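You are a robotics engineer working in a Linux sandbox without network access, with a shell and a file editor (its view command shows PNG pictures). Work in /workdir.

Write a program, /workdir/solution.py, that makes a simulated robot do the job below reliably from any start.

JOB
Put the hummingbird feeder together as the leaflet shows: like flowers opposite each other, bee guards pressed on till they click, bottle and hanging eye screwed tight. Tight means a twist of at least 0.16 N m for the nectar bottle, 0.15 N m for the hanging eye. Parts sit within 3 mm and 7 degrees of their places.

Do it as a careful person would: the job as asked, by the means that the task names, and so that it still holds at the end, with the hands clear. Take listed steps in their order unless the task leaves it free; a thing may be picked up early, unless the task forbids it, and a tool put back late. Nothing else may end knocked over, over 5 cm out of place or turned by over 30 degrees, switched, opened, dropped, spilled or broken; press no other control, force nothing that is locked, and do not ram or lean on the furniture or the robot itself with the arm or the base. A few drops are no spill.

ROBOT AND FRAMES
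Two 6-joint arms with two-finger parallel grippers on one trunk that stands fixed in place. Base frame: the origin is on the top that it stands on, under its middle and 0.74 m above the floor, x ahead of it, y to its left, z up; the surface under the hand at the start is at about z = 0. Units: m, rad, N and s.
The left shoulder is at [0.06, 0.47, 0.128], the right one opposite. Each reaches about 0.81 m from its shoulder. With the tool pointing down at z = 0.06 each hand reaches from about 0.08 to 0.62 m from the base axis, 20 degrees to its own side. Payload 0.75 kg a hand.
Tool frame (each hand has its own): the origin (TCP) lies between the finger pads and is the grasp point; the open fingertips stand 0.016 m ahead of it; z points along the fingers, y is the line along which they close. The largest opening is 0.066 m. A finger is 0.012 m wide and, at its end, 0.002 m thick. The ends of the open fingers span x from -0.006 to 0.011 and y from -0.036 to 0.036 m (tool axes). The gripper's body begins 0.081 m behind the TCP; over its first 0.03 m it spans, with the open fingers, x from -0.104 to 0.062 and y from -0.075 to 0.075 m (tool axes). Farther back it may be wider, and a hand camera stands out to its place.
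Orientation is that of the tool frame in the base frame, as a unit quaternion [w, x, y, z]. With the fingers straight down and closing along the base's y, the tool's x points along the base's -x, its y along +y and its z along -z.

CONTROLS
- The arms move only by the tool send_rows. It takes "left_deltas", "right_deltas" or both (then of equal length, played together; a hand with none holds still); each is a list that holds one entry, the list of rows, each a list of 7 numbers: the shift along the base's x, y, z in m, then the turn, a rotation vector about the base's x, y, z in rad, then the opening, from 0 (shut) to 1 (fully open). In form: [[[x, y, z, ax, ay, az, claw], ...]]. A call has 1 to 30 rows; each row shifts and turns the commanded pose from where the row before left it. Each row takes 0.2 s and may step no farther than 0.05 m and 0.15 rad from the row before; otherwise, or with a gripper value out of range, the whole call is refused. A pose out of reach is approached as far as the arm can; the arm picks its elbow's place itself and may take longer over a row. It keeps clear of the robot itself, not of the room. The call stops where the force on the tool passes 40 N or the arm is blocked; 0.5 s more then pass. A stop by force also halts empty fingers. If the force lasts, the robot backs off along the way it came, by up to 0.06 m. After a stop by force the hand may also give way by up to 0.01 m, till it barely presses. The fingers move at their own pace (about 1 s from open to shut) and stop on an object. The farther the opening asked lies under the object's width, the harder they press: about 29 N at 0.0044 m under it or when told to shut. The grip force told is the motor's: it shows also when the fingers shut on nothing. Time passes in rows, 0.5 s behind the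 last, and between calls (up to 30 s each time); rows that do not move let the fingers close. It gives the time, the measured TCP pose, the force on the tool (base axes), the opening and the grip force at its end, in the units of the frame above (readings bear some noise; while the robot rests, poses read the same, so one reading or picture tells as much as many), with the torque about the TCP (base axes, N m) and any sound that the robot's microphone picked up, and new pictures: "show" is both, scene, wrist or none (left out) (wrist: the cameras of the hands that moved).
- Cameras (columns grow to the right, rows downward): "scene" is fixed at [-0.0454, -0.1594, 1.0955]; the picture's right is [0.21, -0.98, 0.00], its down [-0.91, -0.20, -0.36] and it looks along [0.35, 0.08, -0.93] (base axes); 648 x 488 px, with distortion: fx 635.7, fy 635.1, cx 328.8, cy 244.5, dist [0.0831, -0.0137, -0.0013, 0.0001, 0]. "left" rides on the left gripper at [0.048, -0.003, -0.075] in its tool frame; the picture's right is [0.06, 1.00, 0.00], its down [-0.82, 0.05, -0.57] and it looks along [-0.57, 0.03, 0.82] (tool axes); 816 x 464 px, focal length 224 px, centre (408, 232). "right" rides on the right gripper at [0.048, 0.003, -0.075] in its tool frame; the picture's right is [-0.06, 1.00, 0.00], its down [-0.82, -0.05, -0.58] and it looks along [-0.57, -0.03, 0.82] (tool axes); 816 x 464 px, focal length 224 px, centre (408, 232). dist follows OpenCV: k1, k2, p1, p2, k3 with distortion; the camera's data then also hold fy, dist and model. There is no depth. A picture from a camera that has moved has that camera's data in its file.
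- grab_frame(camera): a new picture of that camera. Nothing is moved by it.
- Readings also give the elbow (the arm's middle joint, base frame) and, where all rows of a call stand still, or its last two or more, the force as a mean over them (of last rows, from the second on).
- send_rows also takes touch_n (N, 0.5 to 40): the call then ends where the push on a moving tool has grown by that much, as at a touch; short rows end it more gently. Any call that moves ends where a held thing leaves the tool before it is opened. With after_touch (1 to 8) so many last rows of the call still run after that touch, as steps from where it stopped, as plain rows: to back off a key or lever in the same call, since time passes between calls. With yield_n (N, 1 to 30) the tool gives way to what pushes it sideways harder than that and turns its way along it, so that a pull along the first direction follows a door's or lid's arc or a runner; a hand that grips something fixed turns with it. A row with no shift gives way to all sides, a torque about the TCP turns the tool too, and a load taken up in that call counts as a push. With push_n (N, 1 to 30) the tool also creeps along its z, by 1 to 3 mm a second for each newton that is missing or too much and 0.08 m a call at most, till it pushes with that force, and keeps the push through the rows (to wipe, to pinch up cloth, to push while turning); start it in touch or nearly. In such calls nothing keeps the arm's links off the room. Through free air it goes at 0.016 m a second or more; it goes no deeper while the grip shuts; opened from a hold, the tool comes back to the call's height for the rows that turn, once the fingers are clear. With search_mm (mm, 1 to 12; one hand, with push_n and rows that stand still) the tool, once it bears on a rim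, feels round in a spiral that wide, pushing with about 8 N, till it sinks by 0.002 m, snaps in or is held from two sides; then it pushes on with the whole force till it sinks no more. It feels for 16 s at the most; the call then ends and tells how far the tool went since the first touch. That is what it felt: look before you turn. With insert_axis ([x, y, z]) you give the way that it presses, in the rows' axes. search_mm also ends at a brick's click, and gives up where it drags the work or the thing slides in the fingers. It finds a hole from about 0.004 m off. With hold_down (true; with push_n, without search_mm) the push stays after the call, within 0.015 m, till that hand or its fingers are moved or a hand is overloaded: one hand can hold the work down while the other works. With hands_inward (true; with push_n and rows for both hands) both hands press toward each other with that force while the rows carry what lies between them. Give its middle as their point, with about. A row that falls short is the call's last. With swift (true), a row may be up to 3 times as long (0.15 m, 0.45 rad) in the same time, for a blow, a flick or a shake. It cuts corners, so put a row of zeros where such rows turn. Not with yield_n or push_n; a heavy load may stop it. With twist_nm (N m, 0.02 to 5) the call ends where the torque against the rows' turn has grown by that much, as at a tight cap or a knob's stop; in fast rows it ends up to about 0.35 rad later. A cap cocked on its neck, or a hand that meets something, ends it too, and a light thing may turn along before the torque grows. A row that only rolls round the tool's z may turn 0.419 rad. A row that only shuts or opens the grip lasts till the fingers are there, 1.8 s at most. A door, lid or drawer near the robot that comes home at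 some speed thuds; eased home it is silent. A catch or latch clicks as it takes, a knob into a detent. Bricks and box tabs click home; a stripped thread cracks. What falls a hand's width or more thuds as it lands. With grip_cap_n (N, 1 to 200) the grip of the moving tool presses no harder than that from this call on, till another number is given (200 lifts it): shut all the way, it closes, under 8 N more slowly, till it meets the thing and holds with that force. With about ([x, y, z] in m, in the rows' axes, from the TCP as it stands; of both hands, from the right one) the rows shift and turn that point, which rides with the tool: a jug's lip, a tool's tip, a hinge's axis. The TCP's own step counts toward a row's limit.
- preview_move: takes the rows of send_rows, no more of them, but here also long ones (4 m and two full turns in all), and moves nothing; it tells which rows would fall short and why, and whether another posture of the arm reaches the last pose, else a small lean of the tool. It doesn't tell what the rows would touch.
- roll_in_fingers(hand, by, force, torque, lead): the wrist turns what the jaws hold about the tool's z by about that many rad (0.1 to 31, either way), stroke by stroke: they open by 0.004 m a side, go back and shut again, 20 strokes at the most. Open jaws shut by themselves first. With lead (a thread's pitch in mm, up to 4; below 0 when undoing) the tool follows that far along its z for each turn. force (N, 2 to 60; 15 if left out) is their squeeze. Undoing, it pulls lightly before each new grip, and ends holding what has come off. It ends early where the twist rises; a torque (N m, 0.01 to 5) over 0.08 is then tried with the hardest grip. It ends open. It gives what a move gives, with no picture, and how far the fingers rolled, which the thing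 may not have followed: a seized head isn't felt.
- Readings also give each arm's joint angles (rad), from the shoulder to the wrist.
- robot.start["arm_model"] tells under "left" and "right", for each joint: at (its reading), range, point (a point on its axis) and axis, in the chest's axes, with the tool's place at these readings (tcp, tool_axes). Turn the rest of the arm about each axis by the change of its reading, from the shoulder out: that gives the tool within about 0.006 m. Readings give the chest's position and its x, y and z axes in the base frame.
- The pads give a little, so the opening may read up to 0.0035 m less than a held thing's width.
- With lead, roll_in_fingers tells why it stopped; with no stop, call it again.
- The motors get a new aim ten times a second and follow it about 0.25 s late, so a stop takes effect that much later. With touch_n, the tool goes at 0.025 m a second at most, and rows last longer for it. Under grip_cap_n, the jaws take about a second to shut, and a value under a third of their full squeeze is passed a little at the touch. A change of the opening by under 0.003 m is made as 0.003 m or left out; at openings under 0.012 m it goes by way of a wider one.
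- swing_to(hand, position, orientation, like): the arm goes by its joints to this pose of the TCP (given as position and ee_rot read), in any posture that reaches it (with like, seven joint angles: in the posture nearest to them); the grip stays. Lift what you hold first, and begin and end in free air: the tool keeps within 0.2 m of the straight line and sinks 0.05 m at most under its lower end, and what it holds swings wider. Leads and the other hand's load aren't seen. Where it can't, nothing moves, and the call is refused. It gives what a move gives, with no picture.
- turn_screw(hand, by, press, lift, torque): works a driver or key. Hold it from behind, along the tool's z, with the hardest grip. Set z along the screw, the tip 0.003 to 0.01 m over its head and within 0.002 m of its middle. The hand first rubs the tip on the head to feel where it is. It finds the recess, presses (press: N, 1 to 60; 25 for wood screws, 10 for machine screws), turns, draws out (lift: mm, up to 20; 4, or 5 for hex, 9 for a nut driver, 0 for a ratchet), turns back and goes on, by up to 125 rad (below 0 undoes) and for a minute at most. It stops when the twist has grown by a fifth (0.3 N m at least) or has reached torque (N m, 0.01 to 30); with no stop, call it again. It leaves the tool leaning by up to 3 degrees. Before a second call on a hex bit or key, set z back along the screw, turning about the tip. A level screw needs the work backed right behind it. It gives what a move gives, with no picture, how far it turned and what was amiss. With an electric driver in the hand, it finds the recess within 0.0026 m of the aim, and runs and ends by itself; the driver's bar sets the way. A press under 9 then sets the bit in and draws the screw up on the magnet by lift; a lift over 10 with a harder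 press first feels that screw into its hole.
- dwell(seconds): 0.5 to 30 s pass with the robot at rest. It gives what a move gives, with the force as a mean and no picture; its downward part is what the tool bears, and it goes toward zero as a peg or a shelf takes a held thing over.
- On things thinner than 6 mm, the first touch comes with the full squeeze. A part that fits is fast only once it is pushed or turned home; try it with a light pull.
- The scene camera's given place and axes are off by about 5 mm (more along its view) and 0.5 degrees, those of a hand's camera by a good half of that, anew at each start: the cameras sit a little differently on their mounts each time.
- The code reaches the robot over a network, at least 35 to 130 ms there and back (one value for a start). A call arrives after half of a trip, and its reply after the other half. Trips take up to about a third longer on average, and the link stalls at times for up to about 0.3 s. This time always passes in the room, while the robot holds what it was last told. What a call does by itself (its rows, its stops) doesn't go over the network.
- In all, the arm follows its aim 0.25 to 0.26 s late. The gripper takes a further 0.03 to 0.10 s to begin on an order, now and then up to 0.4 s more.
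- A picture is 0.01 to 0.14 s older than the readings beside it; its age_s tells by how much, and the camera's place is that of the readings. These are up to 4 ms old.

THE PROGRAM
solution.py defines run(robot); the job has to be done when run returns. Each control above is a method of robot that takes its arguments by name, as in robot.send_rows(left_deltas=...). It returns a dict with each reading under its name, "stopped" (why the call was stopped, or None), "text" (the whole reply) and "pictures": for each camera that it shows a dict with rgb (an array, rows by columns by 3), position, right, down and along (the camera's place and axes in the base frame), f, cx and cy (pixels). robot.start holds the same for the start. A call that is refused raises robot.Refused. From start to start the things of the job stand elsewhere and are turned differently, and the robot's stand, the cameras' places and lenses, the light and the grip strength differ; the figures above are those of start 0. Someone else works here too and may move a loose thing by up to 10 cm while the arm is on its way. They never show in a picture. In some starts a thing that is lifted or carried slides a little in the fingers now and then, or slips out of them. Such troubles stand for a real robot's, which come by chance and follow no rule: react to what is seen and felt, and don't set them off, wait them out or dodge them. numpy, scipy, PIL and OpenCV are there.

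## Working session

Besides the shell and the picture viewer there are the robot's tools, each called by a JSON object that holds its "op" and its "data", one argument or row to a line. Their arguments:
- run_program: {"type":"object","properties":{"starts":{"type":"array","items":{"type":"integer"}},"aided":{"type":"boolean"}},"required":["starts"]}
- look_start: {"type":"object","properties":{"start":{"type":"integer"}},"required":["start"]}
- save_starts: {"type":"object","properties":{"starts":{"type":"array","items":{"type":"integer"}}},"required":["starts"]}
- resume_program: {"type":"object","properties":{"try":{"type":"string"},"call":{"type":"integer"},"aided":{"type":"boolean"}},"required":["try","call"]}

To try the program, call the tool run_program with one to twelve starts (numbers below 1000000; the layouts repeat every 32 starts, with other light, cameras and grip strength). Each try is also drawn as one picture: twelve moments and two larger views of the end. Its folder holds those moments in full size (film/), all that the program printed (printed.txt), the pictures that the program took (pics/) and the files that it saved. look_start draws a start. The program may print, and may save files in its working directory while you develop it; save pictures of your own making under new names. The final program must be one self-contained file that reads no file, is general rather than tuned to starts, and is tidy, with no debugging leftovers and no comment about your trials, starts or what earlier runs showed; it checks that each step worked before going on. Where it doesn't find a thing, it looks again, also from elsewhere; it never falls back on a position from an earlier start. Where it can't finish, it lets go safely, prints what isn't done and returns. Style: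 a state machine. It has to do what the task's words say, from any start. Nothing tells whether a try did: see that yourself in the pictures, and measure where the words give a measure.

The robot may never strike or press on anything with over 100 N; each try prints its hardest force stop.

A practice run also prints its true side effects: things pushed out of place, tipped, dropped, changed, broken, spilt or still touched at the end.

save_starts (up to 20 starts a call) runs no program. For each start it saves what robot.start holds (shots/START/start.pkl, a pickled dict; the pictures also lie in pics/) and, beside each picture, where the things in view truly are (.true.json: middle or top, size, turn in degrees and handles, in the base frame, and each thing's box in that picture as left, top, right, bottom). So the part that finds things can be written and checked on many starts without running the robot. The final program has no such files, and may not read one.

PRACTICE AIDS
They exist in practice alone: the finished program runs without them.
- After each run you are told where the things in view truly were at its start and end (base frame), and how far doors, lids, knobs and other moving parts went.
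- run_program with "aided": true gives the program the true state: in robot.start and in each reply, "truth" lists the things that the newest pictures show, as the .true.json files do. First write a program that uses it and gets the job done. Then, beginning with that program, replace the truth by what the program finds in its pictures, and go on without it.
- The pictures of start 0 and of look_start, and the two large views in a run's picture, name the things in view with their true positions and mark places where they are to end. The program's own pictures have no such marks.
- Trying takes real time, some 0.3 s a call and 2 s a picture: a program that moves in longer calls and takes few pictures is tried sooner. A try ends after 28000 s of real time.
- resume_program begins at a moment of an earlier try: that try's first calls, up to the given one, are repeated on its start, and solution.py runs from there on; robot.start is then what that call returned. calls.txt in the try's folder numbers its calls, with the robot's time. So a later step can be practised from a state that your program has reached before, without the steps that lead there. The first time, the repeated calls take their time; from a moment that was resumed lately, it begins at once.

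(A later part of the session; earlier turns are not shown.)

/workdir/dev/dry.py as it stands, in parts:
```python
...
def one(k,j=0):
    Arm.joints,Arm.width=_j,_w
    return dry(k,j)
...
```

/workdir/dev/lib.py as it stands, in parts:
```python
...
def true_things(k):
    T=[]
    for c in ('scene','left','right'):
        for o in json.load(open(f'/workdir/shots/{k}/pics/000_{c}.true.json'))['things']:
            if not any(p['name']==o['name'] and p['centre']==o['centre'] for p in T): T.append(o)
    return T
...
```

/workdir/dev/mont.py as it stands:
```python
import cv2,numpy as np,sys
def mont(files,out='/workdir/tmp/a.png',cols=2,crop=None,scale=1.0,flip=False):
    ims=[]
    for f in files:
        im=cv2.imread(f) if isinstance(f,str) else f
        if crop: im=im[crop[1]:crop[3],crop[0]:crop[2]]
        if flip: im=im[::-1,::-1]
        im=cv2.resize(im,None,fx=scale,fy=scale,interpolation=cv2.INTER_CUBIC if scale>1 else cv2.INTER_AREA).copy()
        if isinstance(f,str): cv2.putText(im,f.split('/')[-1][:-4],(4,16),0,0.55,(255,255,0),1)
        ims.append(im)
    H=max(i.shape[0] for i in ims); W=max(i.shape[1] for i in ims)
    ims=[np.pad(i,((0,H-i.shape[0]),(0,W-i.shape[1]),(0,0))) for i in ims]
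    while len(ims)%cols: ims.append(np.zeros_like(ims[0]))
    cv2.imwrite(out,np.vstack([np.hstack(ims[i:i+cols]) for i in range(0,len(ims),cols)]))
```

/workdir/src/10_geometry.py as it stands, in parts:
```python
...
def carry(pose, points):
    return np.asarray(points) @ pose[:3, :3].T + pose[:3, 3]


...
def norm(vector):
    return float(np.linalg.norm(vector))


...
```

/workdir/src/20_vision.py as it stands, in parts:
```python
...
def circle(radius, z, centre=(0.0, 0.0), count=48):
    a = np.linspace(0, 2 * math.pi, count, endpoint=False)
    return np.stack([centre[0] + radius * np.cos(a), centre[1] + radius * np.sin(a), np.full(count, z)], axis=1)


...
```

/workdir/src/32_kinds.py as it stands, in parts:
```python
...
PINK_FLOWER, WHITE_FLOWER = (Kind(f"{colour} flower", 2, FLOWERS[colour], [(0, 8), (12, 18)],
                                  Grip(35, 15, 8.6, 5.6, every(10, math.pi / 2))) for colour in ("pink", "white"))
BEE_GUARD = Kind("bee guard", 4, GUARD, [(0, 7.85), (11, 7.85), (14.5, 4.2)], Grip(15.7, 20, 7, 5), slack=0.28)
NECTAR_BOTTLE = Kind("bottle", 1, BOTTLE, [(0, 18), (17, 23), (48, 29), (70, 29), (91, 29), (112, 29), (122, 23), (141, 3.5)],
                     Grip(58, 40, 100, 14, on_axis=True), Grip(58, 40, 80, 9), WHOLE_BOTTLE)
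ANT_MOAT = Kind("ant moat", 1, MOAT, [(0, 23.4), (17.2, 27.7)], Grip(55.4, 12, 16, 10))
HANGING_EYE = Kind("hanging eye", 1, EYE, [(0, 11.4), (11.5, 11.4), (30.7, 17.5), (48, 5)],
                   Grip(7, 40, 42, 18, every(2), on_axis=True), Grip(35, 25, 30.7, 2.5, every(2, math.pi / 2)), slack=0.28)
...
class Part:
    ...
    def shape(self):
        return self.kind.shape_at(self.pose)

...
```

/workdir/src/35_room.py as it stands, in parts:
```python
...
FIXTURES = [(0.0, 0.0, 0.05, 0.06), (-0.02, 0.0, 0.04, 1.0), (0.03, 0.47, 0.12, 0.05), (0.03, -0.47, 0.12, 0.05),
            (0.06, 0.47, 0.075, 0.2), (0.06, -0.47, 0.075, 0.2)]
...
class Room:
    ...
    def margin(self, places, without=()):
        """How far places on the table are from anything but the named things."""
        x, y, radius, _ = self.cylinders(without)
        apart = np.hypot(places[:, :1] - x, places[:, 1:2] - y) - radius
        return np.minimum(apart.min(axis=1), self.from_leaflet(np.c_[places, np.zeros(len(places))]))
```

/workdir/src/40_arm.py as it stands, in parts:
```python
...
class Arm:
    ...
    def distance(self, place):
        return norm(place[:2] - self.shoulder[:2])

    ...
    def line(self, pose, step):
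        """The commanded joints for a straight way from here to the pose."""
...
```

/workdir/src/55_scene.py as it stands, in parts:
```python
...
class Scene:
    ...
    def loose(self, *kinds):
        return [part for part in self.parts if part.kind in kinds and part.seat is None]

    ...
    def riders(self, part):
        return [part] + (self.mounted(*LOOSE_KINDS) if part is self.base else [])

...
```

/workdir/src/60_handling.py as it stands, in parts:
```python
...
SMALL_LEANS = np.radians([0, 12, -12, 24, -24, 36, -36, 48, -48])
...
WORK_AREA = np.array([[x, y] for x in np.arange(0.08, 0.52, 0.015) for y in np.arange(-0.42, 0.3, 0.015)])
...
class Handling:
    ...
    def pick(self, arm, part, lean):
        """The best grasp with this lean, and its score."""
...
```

```bash
cd /workdir; cat dev/aid.py dev/dry.py dev/dry2.sh dev/build.sh dev/true.py dev/p2.py dev/ed.py
```

```text
import pickle,time,traceback
np.set_printoptions(precision=4, suppress=True, linewidth=200)
LOG=open('log.txt','w'); TXT=open('texts.txt','w'); NCALL=[0]; LINK=[None]; SHOW=[0]; REC=[]; FITS=[]; SHOTS={}
def log(*a): print('#%d'%NCALL[0],*a,file=LOG); LOG.flush()
def mm(v): return (np.asarray(v)*1000).round(1)
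NAMES={v:k for k,v in KINDS.items()}
def tp(part,near=None):
    near=part.place if near is None else near
    O=[o for o in LINK[0].reply.get('truth') or [] if o['name']==NAMES[part.kind]]
    if not O: return None
    o=min(O,key=lambda o:norm(np.array(o['centre'][:2])-near[:2])); return 'T(%d %d z%d yaw%d tilt%d)'%(*np.round(np.array(o['centre'][:2])*1000),round(o['foot_top_z'][0]*1000),o['yaw'],o['tilt'])
def hook(cls,name,before=None,after=None):
    f=getattr(cls,name)
    def g(*a,**k):
        if before: before(*a,**k)
        r=f(*a,**k)
        if after: after(r,*a,**k)
        return r
    setattr(cls,name,g)
def _called(r,self,name,**k):
    NCALL[0]+=1; LINK[0]=self
    extra=[l for l in r['text'].split('\n') if not l.startswith(('left_','left j','right_','right j','chest','t:','stops so far'))] if name!='grab_frame' else []
    side=k.get('hand') or k.get('camera') or ('left' if 'left_deltas' in k else 'right')
    print(f'#{NCALL[0]}',name,{a:(b if 'deltas' not in a else len(b[0])) for a,b in k.items() if a not in('position','orientation','like')},*[self.reply[side+'_'+n] for n in('position','wrist_force','ft_torque','gripper_width','grip_force')],extra,file=TXT); TXT.flush()
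    if extra: log('   !',' | '.join(extra)[:230])
hook(Link,'call',after=_called)
hook(Arm,'send',after=lambda r,s,aims,free=True,**o:REC.append(dict(n=NCALL[0],side=s.side,aim=s.aim,q=s.joints,f=s.reading('wrist_force'),m=s.reading('ft_torque'),adrift=s.adrift,free=free,pose=s.pose,lead=s.lead.copy())))
def show(view,items,name):
    im=cv2.resize(np.clip(view.rgb,0,255).astype(np.uint8)[:,:,::-1],None,fx=2,fy=2,interpolation=cv2.INTER_CUBIC)
    for shape,pose in items:
        P,n,r=view.contour(shape,pose)
        for w in view.project(carry(pose,P)): cv2.circle(im,tuple(np.round((w+.5)*16-4).astype(int)),6,(255,255,0),-1,cv2.LINE_AA,3)
    cv2.imwrite(f'o{NCALL[0]:04d}_{name}.jpg',im[:700,300:1332])
_fit=fit
def fit(view,shape,guess,*a,**k):
    f=_fit(view,shape,guess,*a,**k)
    if SHOW[0]:
        FITS.append((NCALL[0],shape.colour,guess,f.pose,f.agreement))
        name={id(SPOUT):'spout',id(STUD):'stud',id(CAP):'cap',id(BASE):'base',id(RINGED_BASE):'base'}.get(id(shape),shape.colour)
        show(view,[(shape,f.pose)],name); log('     fit',name,'%.2f/%d'%(f.agreement,f.points),mm(f.pose[:3,3]-guess[:3,3]),np.degrees(turn_of(f.pose[:3,:3]@guess[:3,:3].T)).round(1))
    return f
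def _quiet(*a,**k): SHOW[0]=0
def _surveyed(r,sc,views):
    SHOW[0]=1; log('survey',' '.join('%s(%d %d%s)'%(p.kind.name[:3],*p.place*1000,'' if p.upright else ' lying') for p in [sc.base]+sc.parts if p.seat is None))
hook(Scene,'survey',_quiet,_surveyed)
hook(Calibration,'solve',after=lambda r,c:c.tips and log('calibrated',c.arm.side,len(c.sightings),'misfit %.2f'%r[0],mm(c.errors)))
hook(Scene,'calibrate_both',after=lambda r,sc:log('base',mm(sc.base.place),round(math.degrees(heading(sc.base.pose[:3,0]))),tp(sc.base),[mm(a.zero[0]) for a in sc.arms]))
hook(Handling,'take',lambda h,m:log('TAKE',m.part.kind.name,m.arm.side,'score %.1f'%m.score,mm(m.part.place),'->',mm(m.goal[:3,3]),'tilts',*[round(math.degrees(angle_between((p@m.grasp)[:3,2],-UP))) for p in (m.part.pose,m.goal)]),
     lambda r,h,m:log('  held',mm(m.held[:3,3]-inverse(m.grasp)[:3,3]),'w',m.arm.width,m.arm.reading('grip_force'),tp(m.part)))
hook(Handling,'let_go',lambda h,m,p:log('  let go',mm((m.arm.pose@m.held)[:3,3]),m.arm.reading('wrist_force')))
hook(Scene,'sight',after=lambda r,sc,a,p:log('  seen',mm(p.place),tp(p)))
hook(Arm,'settle',lambda a,p,*x,**k:setattr(a,'n0',NCALL[0]),lambda r,a,p,*x,**k:log('    settled',NCALL[0]-a.n0,mm((a.pose-p)[:3,3])))
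hook(Mounting,'insert',after=lambda r,s,m,*a,**k:log('  in',mm((m.arm.pose@m.held)[:3,3]-r),m.arm.reading('wrist_force')))
hook(Mounting,'release',after=lambda r,s,m,seat:log('  ON',m.part.kind.name,tp(m.part),tp(s.base)))
hook(Arm,'bear',after=lambda r,a,q,push,**k:log('    bear',push,mm(a.pose[:3,3]),'roll %.2f lag %.3f'%(a.joints[5],q[5]-a.joints[5]),a.reading('wrist_force'),a.reading('ft_torque')[2],a.width))
hook(Trouble,'__init__',lambda t,*a:log('TROUBLE',*a))
ARMS={}
def _shot(r,a): ARMS[a.side]=a; SHOTS[NCALL[0]]=dict(side=a.side,q=r.joints,w=r.width,truth=a.link.reply.get('truth'),**{k:r.picture[k] for k in('f','cx','cy')})
hook(Arm,'shoot',after=_shot)
_run=run
def run(robot):
    try: (EXPERIMENT if 'EXPERIMENT' in globals() else _run)(robot)
    except Exception: log(traceback.format_exc()); print('CRASH')
    finally: pickle.dump(dict(REC=REC,FITS=FITS,SHOTS=SHOTS,CAL={k:(a.zero,a.seat) for k,a in ARMS.items()}),open('rec.pkl','wb')); log('end',time.process_time())
# kinematic dry run: perfect arms, no vision
from lib import *
import lib,time,traceback
class Dummy:
    def without(s,*a,**k): return s
def dry(k,jolt=None,verbose=False):
    job=Job(FakeRobot(k)); sc=job.scene; T=true_things(k); furnish_scene(sc,T); sc.parts.remove(sc.base); job.mounting.base=sc.base; sc.room.things.pop('leaflet',None)
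    o=[o for o in T if o['name']=='leaflet']; o=o[0] if o else dict(centre=[.59,0],yaw=-90); y=math.radians(o['yaw']+90)
    sc.room.put_leaflet(on_table(*o['centre'][:2],y)@frame([-.092,0,0])); rng=np.random.default_rng(k+100*(jolt or 0))
    for p in sc.loose(NECTAR_BOTTLE):
        if not p.upright:
            for _ in range(200):
                P=p.kind.resting(p.place,about_z(rng.uniform(0,6.28))@LYING); c=np.array(p.kind.cylinders(P))
                if (sc.room.margin(c[:,:2],[p])-c[:,2]).min()>.002: sc.note(p,P); break
    if jolt:
        p=([sc.base]*4+sc.parts)[rng.integers(4+len(sc.parts))]
        for _ in range(200):
            a=rng.uniform(0,6.28); P=shifted(p.pose,about_z(a)[:,0]*rng.uniform(.05,.1)); c=np.array(p.kind.cylinders(P))
            if (sc.room.margin(c[:,:2],[p])-c[:,2]).min()>.004 and abs(P[1,3])<.53: sc.note(p,P); break
    Q={a:a.solve(a.home) for a in sc.arms}; M=[]; cur=[None]; gaps=[1]
    for a in sc.arms: a.aim=Q[a]; a.adrift=False; a.lead*=0
    Arm.joints=property(lambda a:Q[a]); Arm.width=property(lambda a:max(a.opening,cur[0].grip.width if cur[0] else 0)); Arm.look=lambda a:Dummy()
    def send(a,aims,free=True,**o):
        for q in aims: assert (q>a.limits[:,0]-.02).all() and (q<a.limits[:,1]+.02).all(),'limit'
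        a.aim=Q[a]=aims[-1]; return 'twist' if 'twist_nm' in o and rng.random()<.4 else None
    Arm.send=send; Arm.strain=lambda a,q,f:0*q; Link.heard=lambda *a:True; Mounting.tighten=lambda s,q:True
    lib.fit=lambda v,s,g,*a,**k:Fit(g,1,200); lib.fit_resting=lambda v,k,g:Fit(g,1,200)
    def take(h,m): cur[0]=m; M.append(m.part.kind.name.split()[-1][:2]+m.arm.side[0].upper()*(m.arm is sc.left)+('%d'%round(math.degrees(angle_between((m.part.pose@m.grasp)[:3,2],-UP)))).lstrip('0')+('^' if not m.part.upright and m.goal[2,2]>.9 else '' if m.goal[2,3]>.02 and m.part.upright else '>')); _take(h,m)
    Handling.take=take
    def screw(s,m,seat,*a):
        try: _screw(s,m,seat,*a)
        except Trouble as t:
            if 'screwed' not in str(t): raise
    Mounting.screw=screw
    st=State.RING; t=time.time()
    try:
        while st is not State.FINISH and len(M)<45: st=getattr(job,st.name.lower())()
    except Trouble as e: M.append(f'TROUBLE {e} base {sc.base.place}')
    except AssertionError as e: M.append('ASSERT '+traceback.format_exc()[-600:])
    return M,time.time()-t,job
_take=Handling.take; _screw=Mounting.screw; _j=Arm.joints; _w=Arm.width
def one(k,j=0):
    Arm.joints,Arm.width=_j,_w
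    return dry(k,j)
if __name__=='__main__':
    N=[]
    for j in eval(sys.argv[1]):
      for k in eval(sys.argv[2]):
        M,t,job=one(k,j); N.append(len(M))
        if len(M)>int(sys.argv[3]) or M[-1][:4] in('TROU','ASSE') or not job.scene.mounted(HANGING_EYE): print(k,j,len(M),'%.0fs'%t,' '.join(m for m in M if len(m)>2),flush=True)
    print('moves',np.mean(N),max(N))
(timeout 570 python3 dry.py $1 "range(0,32,2)" $2 > ../tmp/d0.txt 2>&1 &  timeout 570 python3 dry.py $1 "range(1,32,2)" $2 > ../tmp/d1.txt 2>&1; wait); cat ../tmp/d0.txt ../tmp/d1.txt | cut -c1-230
#!/bin/bash
cd /workdir; cat src/[0-8]*.py dev/true.py dev/aid.py dev/$1.py > solution.py; python3 -c "import ast;ast.parse(open('solution.py').read())"

KINDS={'feeder base':FEEDER_BASE,'perch ring':PERCH_RING,'pink flower':PINK_FLOWER,'white flower':WHITE_FLOWER,'bee guard':BEE_GUARD,'nectar bottle':NECTAR_BOTTLE,'ant moat':ANT_MOAT,'hanging eye':HANGING_EYE}
def true_pose(o):
    k=KINDS[o['name']]; yaw=math.radians(o['yaw']); t=math.radians(o['tilt']); c=np.array(o['centre'])
    if t<.3: return frame([*c[:2],o['foot_top_z'][0]],about_z(yaw))
    R=about_z(yaw-math.pi/2)@about_y(t)@about_z(math.pi/2) if k is HANGING_EYE else about_z(yaw)@about_y(t)
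    return frame(c-R@k.middle,R)
def furnish_scene(sc,T):
    sc.room.things={}; sc.parts=[]
    for o in T:
        c=np.array(o['centre']); d=np.array([math.cos(math.radians(o['yaw'])),math.sin(math.radians(o['yaw']))]); n=o['name']
        if n=='leaflet': sc.room.things[n]=[(*(c[:2]+d*s+np.array([-d[1],d[0]])*t),.035,h) for s in np.linspace(-.19,.19,14) for t,h in ((-.062,.06),(-.04,.12),(-.02,.18),(0,.27))]
        elif n=='bottle holder': sc.room.things[n]=[(*c[:2],.04,.017)]
        else:
            p=Part(KINDS[n],true_pose(o)); sc.parts.append(p); sc.note(p,p.pose)
            if p.kind is FEEDER_BASE: sc.base=p
from lib import *
sc=Scene(FakeRobot(0)); h=Handling(sc); a=sc.right; sc.room.put_leaflet(on_table(2,0)); az=.5
D=np.arange(.16,.72,.04)
print('dist      ',' '.join('%3d'%(d*100) for d in D))
def at(d): return a.shoulder[:2]+d*about_z(az)[:2,0]
for lean in SMALL_LEANS[:9:1]:
    print('guard %4d'%np.degrees(lean),' '.join('%3s'%('.' if s==NEVER else '%.1f'%s) for s in [h.pick(a,Part(BEE_GUARD,on_table(*at(d))),lean)[0] for d in D]))
for kind,ax in ((HANGING_EYE,about_y(math.radians(104))@about_z(math.pi/2)),(NECTAR_BOTTLE,LYING)):
  print(kind.name,'rows: lean; cells: pick headings of 12 (0=top outward, 6=top to shoulder) | place ok')
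  for lean in np.radians([45,55,65,75,-45,-55,-65,-75]):
    row=[]; pl=''
    for d in (.22,.3,.38,.46,.54,.62):
        R=[h.pick(a,Part(kind,kind.resting(at(d),about_z(az+y)@ax)),lean) for y in every(12)]
        row.append(''.join('#' if r[0]>NEVER else '.' for r in R)); g=[r[1] for r in R if r[0]>NEVER] or kind.lying_grip.grasps(kind.resting(at(d),ax),lean)
        back=unit(np.cross(UP,g[0][:3,2])); pl+='%3d'%sum(h.comfort(a,kind.resting(at(d),about_z(y)@turn(back*kind.slack))@g[0],.04,[])>NEVER for y in every(18))
    print('%4d'%np.degrees(lean),' '.join(row),'|',pl)
def sub(f,a,b,n=1):
    f='/workdir/'+f; s=open(f).read(); assert a in s,(f,a); open(f,'w').write(s.replace(a,b,n))
def between(f,a,b,new):
    f='/workdir/'+f; s=open(f).read(); i=s.index(a); j=s.index(b,i) if b else len(s); open(f,'w').write(s[:i]+new+s[j:])
```

View /workdir/start0/pics/000_scene.png

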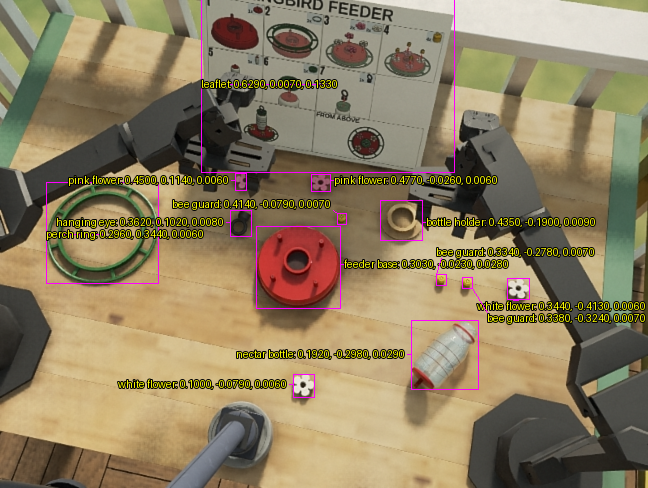

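```bash
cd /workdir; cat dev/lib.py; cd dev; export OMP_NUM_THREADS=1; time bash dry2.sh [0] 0
```

```text
import glob,pickle,json,sys
sys.path.insert(0,'/workdir/dev')
from mont import mont
for _f in sorted(glob.glob('/workdir/src/[0-8]*.py')): exec(compile(open(_f).read(),_f,'exec'))
np.set_printoptions(precision=4, suppress=True, linewidth=200)
from scipy.optimize import least_squares
def campose(p): return frame(p['position'],Rotation.from_matrix(np.array([p['right'],p['down'],p['along']]).T).as_matrix())
def toolpose(r,h):
    w,x,y,z=r[h+'_ee_rot']; return frame(r[h+'_position'],Rotation.from_quat([x,y,z,w]).as_matrix())
def draw(view,items,scale=2,pad=25,box=None):
    im=cv2.resize(np.clip(view.rgb,0,255).astype(np.uint8)[:,:,::-1],None,fx=scale,fy=scale,interpolation=cv2.INTER_CUBIC); U=[]
    for shape,pose in items:
        P,n,r=view.contour(shape,pose); u=view.project(carry(pose,P)); U.append(u)
        for w in u: cv2.circle(im,tuple(np.round((w+.5)*scale*8-4).astype(int)),5,(255,255,0),-1,cv2.LINE_AA,3)
    U=np.vstack(U)
    if box is None:
        if not len(U): return im[:50,:50]
        box=np.r_[np.maximum(U.min(0)-pad,0),U.max(0)+pad]
    b=(np.array(box)*scale).astype(int); return im[b[1]:b[3],b[0]:b[2]]
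def sq(im,n=380):
    s=n/max(im.shape[:2]); return cv2.resize(im,None,fx=s,fy=s,interpolation=cv2.INTER_AREA if s<1 else cv2.INTER_CUBIC)
def refine_shape(make,s0,free,views,poses,doubt,reaches=(4,3,2,2),sig=3.0):
    """views with poses; optimise shape params (mm). Correspondences by nearest model vertex pairs."""
    s=dict(s0)
    for reach in reaches:
        sh=make(s); H=np.zeros((len(free),)*2); g=np.zeros(len(free))
        for i,v in enumerate(views):
            f=fit(v,sh,poses[i],doubt,(reach,2)); poses[i]=f.pose
            if not f.good(0.4): continue
            P,n,r=v.contour(sh,f.pose); u=v.project(carry(f.pose,P)); o,ok=v.edges(sh.colour,u,n,r,reach)
            P,n,u,o=P[ok],n[ok],u[ok],o[ok]
            allv=np.vstack(list(sh.solids)+list(sh.holes)); k=np.argmin(((P[:,None]-allv[None])**2).sum(-1),1)
            J=[]
            for nm in free:
                s2=make(dict(s,**{nm:s[nm]+0.01})); d=(np.vstack(list(s2.solids)+list(s2.holes))-allv)[k]
                J.append(np.sum((v.project(carry(f.pose,P+d))-u)*n,1)/0.01)
            mv=[np.broadcast_to(a,P.shape) for a in np.eye(3)]+[np.cross(a,P) for a in np.eye(3)]
            Jp=np.stack([np.sum((v.project(carry(f.pose,P+1e-5*m))-u)*n,1)/1e-5 for m in mv],1); J=np.stack(J,1)
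            w=1/(1+(o/(reach/2))**2)**2
            A=np.linalg.inv(Jp.T@(Jp*w[:,None])+np.diag(1/np.square(doubt))); Bm=J.T@(Jp*w[:,None])
            H+=J.T@(J*w[:,None])-Bm@A@Bm.T; g+=J.T@(w*o)-Bm@A@(Jp.T@(w*o))
        d=np.linalg.solve(H+np.eye(len(free))/sig**2,g+np.array([s0[n]-s[n] for n in free])/sig**2)
        for nm,x in zip(free,d): s[nm]+=x
    sd=np.sqrt(np.diag(np.linalg.inv(H+np.eye(len(free))/sig**2)))
    print({n:'%.2f+-%.2f'%(s[n],e) for n,e in zip(free,sd)})
    return s
exec(open('/workdir/dev/true.py').read())
class FakeRobot:
    def __init__(s,k): s.start=pickle.load(open(f'/workdir/shots/{k}/start.pkl','rb'))
def true_things(k):
    T=[]
    for c in ('scene','left','right'):
        for o in json.load(open(f'/workdir/shots/{k}/pics/000_{c}.true.json'))['things']:
            if not any(p['name']==o['name'] and p['centre']==o['centre'] for p in T): T.append(o)
    return T
def offline(k):
    sc=Scene(FakeRobot(k)); furnish_scene(sc,true_things(k)); return sc,Handling(sc)
0 0 16 8s riL ba> fl12 flL> bo20^ eyL39^
2 0 12 2s riL fl> ba> fl12 TROUBLE neither hand can take the bottle base [ 0.47 -0.36]
4 0 16 8s riL fl> ba> fl24 bo45^ ey49^
6 0 9 1s riL TROUBLE neither hand can take the bee guard base [ 0.243 -0.053]
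8 0 17 9s riL ba> flL12> bo20> bo25^ ey34^
10 0 16 8s baL> riL ba12> fl24 bo25^ eyL39^
12 0 16 8s riL fl> ba> fl12 gu12 bo35^ ey39^
14 0 17 7s riL fl> fl> baL> bo40^ eyL34^
16 0 3 1s fl> riL TROUBLE there is no place for the base base [0.25  0.001]
18 0 17 8s riL ba> bo1> flL> bo26^ ey49^
20 0 18 7s riL fl> baL> bo1> fl12 bo21^ mo12> eyL24^
22 0 2 0s riL TROUBLE there is no place for the base base [0.315 0.017]
24 0 17 6s riL fl> ba> flL> bo25^ eyL26> TROUBLE the left arm has no free way base [ 0.2   -0.075]
26 0 3 1s riL mo> TROUBLE there is no place for the base base [0.295 0.018]
28 0 16 8s riL fl> ba> bo25^ ey39^
30 0 15 8s riL ba> fl24 bo25^ ey39^
moves 13.125 18
1 0 2 0s fl12> TROUBLE there is no place for the base base [0.32 0.  ]
3 0 14 7s riL ba> eyL34^
5 0 17 8s gu> riL mo> ba12> bo45^ eyL19^
7 0 10 1s riL ba> TROUBLE no loose bee guard is to be seen base [ 0.17 -0.06]
9 0 16 7s riL ba> fl24 guL> bo4^ eyL49^ TROUBLE the left arm has no free way base [ 0.2   -0.075]
11 0 15 9s riL fl12 flL24> bo30^ ey29^
13 0 15 8s riL ba> bo30^ eyL39^
15 0 45 23s riL ba24> bo35^ mo12> eyL16> ey4> ey4> ey4> ey4> ey4> ey4> ey4> ey4> ey4> ey4> ey4> ey4> ey4> ey4> ey4> ey4> ey4> ey4> ey4> ey4> ey4> ey4> ey4> ey4> ey4> ey4> ey4> ey4> ey4> ey4>
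17 0 17 7s riL fl> mo> ba> bo35^ ey39^
19 0 16 8s riL ba> gu12 bo45^ mo12> ey39^
21 0 45 24s ey6> riL ba> fl24 bo25^ ey6> ey6> ey6> ey6> ey6> ey6> ey6> ey6> ey6> ey6> ey6> ey6> ey6> ey6> ey6> ey6> ey6> ey6> ey6> ey6> ey6> ey6> ey6> ey6> ey6> ey6> ey6> ey6> ey6> ey6> ey6>
23 0 2 0s riL TROUBLE there is no place for the base base [0.221 0.075]
25 0 16 8s fl> ba> riL fl24 bo25^ ey39^
27 0 15 7s riL fl12 gu12 bo29> bo26^ ey39^
29 0 2 0s riL TROUBLE there is no place for the base base [ 0.336 -0.014]
31 0 16 7s riL mo> ba12> fl24 bo45^ eyL19^
moves 16.4375 45
real	2m5.543s
user	3m34.394s
sys	0m0.212s
```

```bash
cd /workdir/dev; cat > plot.py <<'EOF'
from lib import *
COL={'base':(0,0,200),'perch ring':(0,140,0),'pink flower':(200,100,255),'white flower':(150,150,150),'bee guard':(0,200,230),'bottle':(200,120,0),'ant moat':(0,200,0),'hanging eye':(0,0,0)}
def plot(sc,label='',s=380):
    im=np.full((int(.8*s),int(1.2*s),3),255,np.uint8)
    px=lambda x,y:(int((.6-y)*s),int((.7-x)*s))
    for x,y,r,t in FIXTURES: cv2.circle(im,px(x,y),int(r*s),(90,90,90),1)
    for a in sc.arms:
        for r in (.46,.55): cv2.circle(im,px(*a.shoulder[:2]),int(r*s),(220,220,220),1)
    P=carry(sc.room.panel,[[0,-sc.room.half_width,0],[0,sc.room.half_width,0]]); cv2.line(im,px(*P[0,:2]),px(*P[1,:2]),(0,0,0),2)
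    for k,cs in sc.room.things.items():
        c=COL[k.kind.name] if isinstance(k,Part) else (60,120,170)
        for x,y,r,t in cs: cv2.circle(im,px(x,y),max(1,int(r*s)),c,1 if r>.025 else -1)
    cv2.putText(im,label,(3,14),0,.5,(0,0,0)); cv2.rectangle(im,(0,0),im.shape[1::-1],(0,0,0)); return im
def sheet(ims,cols=3):
    while len(ims)%cols: ims.append(np.full_like(ims[0],255))
    cv2.imwrite('/workdir/tmp/a.png',np.vstack([np.hstack(ims[i:i+cols]) for i in range(0,len(ims),cols)]))
EOF
python3 - <<'EOF'
import dry as D
from plot import *
import plot as PL
PL.Part=D.Part
ims=[]
for k in (1,16,22,23,26,29,2,6,15):
    M,t,job=D.one(k); ims.append(PL.plot(job.scene,str(k)))
PL.sheet(ims)
EOF
```

```text
(no output)
```

View /workdir/tmp/a.png

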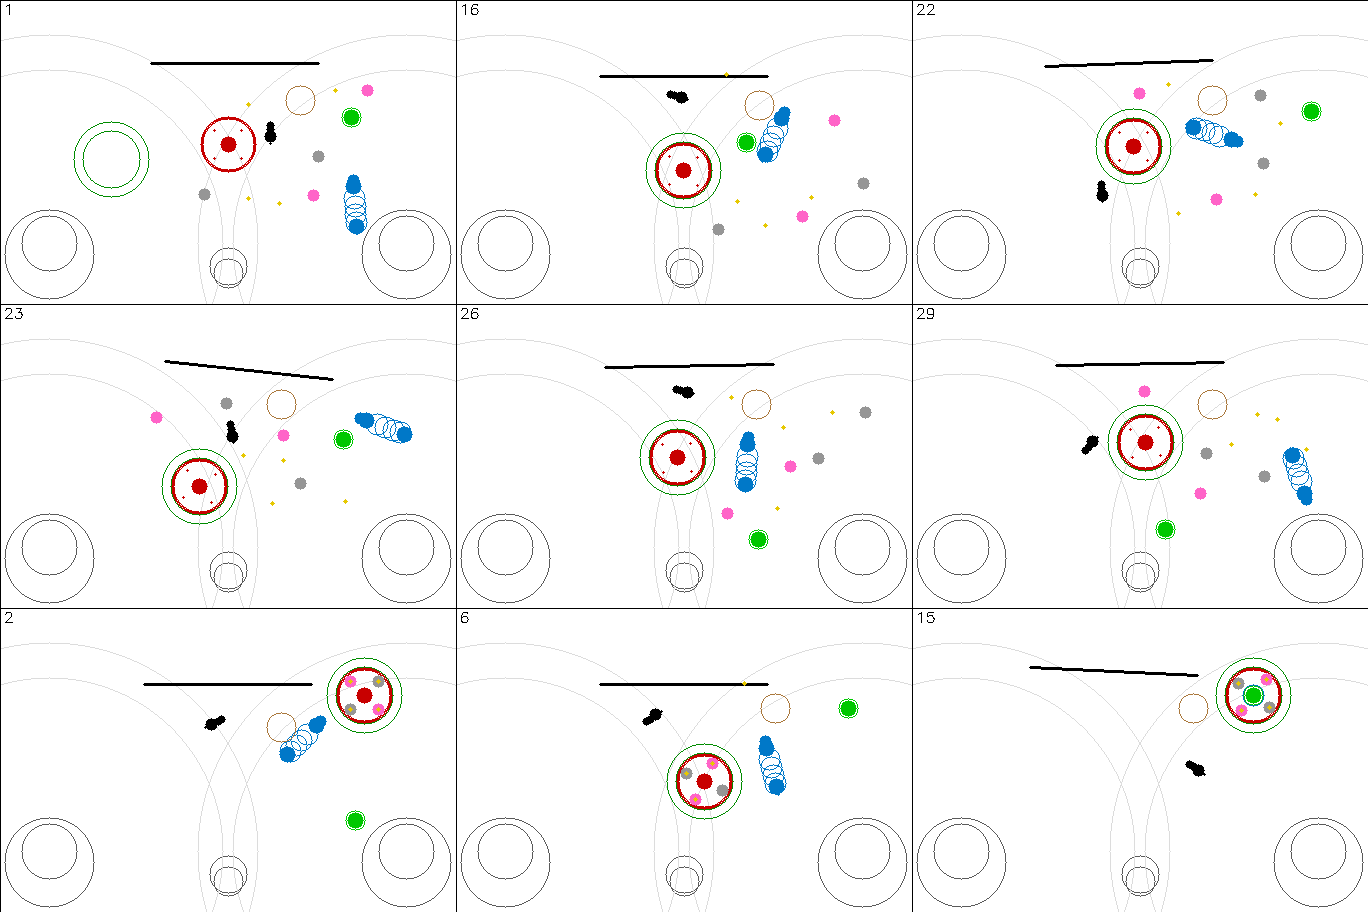

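```bash
cd /workdir/dev; export OMP_NUM_THREADS=1; python3 - <<'EOF'
import dry as D
from dry import *
for k in (1,16,22,23,26,29):
    M,t,job=D.one(k); sc=job.scene; h=job.handling; base=sc.base; arm=sc.right
    small = sc.loose(PINK_FLOWER, WHITE_FLOWER, BEE_GUARD, ANT_MOAT, HANGING_EYE); riders=sc.riders(base)
    now=arm.distance(base.place); reach=.46
    for extra in ([],sc.loose(NECTAR_BOTTLE)):
        spots=[p for p,f in zip(WORK_AREA,sc.room.margin(WORK_AREA,riders+small+extra)) if f>.112 and norm(p)>.18 and .3<arm.distance(p)<max(reach,now-.03)]
        print(k,'now %.3f'%now,len(spots),end=' | ')
    print([['%.1f'%h.pick(a,base,l)[0] for l in SMALL_LEANS[:5]] for a in sc.arms], 'leaflet' in [o['name'] for o in true_things(k)])
print([k for k in range(32) if 'leaflet' not in [o['name'] for o in true_things(k)]])
for k in range(32):
    T=true_things(k); print(k,[np.round(o['centre'][:2],3).tolist() for o in T if o['name']=='leaflet'],max(o['centre'][0] for o in T if o['name']!='leaflet'),end='; ')
EOF
```

```text
1 now 0.537 212 | 1 now 0.537 238 | [['1.8', '2.0', '2.0', '2.0', '2.0'], ['1.8', '2.0', '2.0', '2.0', '2.0']] True
16 now 0.508 100 | 16 now 0.508 194 | [['2.0', '2.0', '2.0', '2.0', '2.0'], ['2.0', '2.0', '2.0', '2.0', '2.0']] False
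22 now 0.550 154 | 22 now 0.550 254 | [['1.9', '2.0', '2.0', '2.0', '2.0'], ['1.7', '2.0', '1.9', '2.0', '2.0']] True
23 now 0.568 178 | 23 now 0.568 254 | [['2.0', '2.0', '2.0', '2.0', '2.0'], ['1.5', '1.8', '1.8', '2.0', '2.0']] True
26 now 0.542 95 | 26 now 0.542 244 | [['2.0', '2.0', '2.0', '2.0', '2.0'], ['1.8', '2.0', '2.0', '2.0', '2.0']] True
29 now 0.533 194 | 29 now 0.533 237 | [['1.6', '1.9', '1.9', '2.0', '2.0'], ['1.8', '2.0', '2.0', '2.0', '2.0']] True
[2, 3, 4, 6, 7, 8, 9, 16, 27, 28]
0 [[0.629, 0.007]] 0.531; 1 [[0.625, -0.019]] 0.463; 2 [] 0.479; 3 [] 0.423; 4 [] 0.62; 5 [[0.631, 0.03]] 0.513; 6 [] 0.5; 7 [] 0.431; 8 [] 0.499; 9 [] 0.573; 10 [[0.623, 0.082]] 0.575; 11 [[0.569, -0.05]] 0.497; 12 [[0.636, -0.005]] 0.459; 13 [[0.575, -0.011]] 0.438; 14 [[0.619, 0.0]] 0.571; 15 [[0.625, 0.064]] 0.473; 16 [] 0.505; 17 [[0.608, 0.038]] 0.468; 18 [[0.583, 0.034]] 0.46; 19 [[0.621, -0.028]] 0.496; 20 [[0.606, -0.004]] 0.581; 21 [[0.6, -0.056]] 0.553; 22 [[0.625, 0.031]] 0.477; 23 [[0.616, -0.065]] 0.439; 24 [[0.625, 0.058]] 0.586; 25 [[0.622, -0.03]] 0.468; 26 [[0.629, -0.013]] 0.537; 27 [] 0.473; 28 [] 0.513; 29 [[0.635, 0.001]] 0.471; 30 [[0.622, -0.038]] 0.503; 31 [[0.625, 0.024]] 0.566; 
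```

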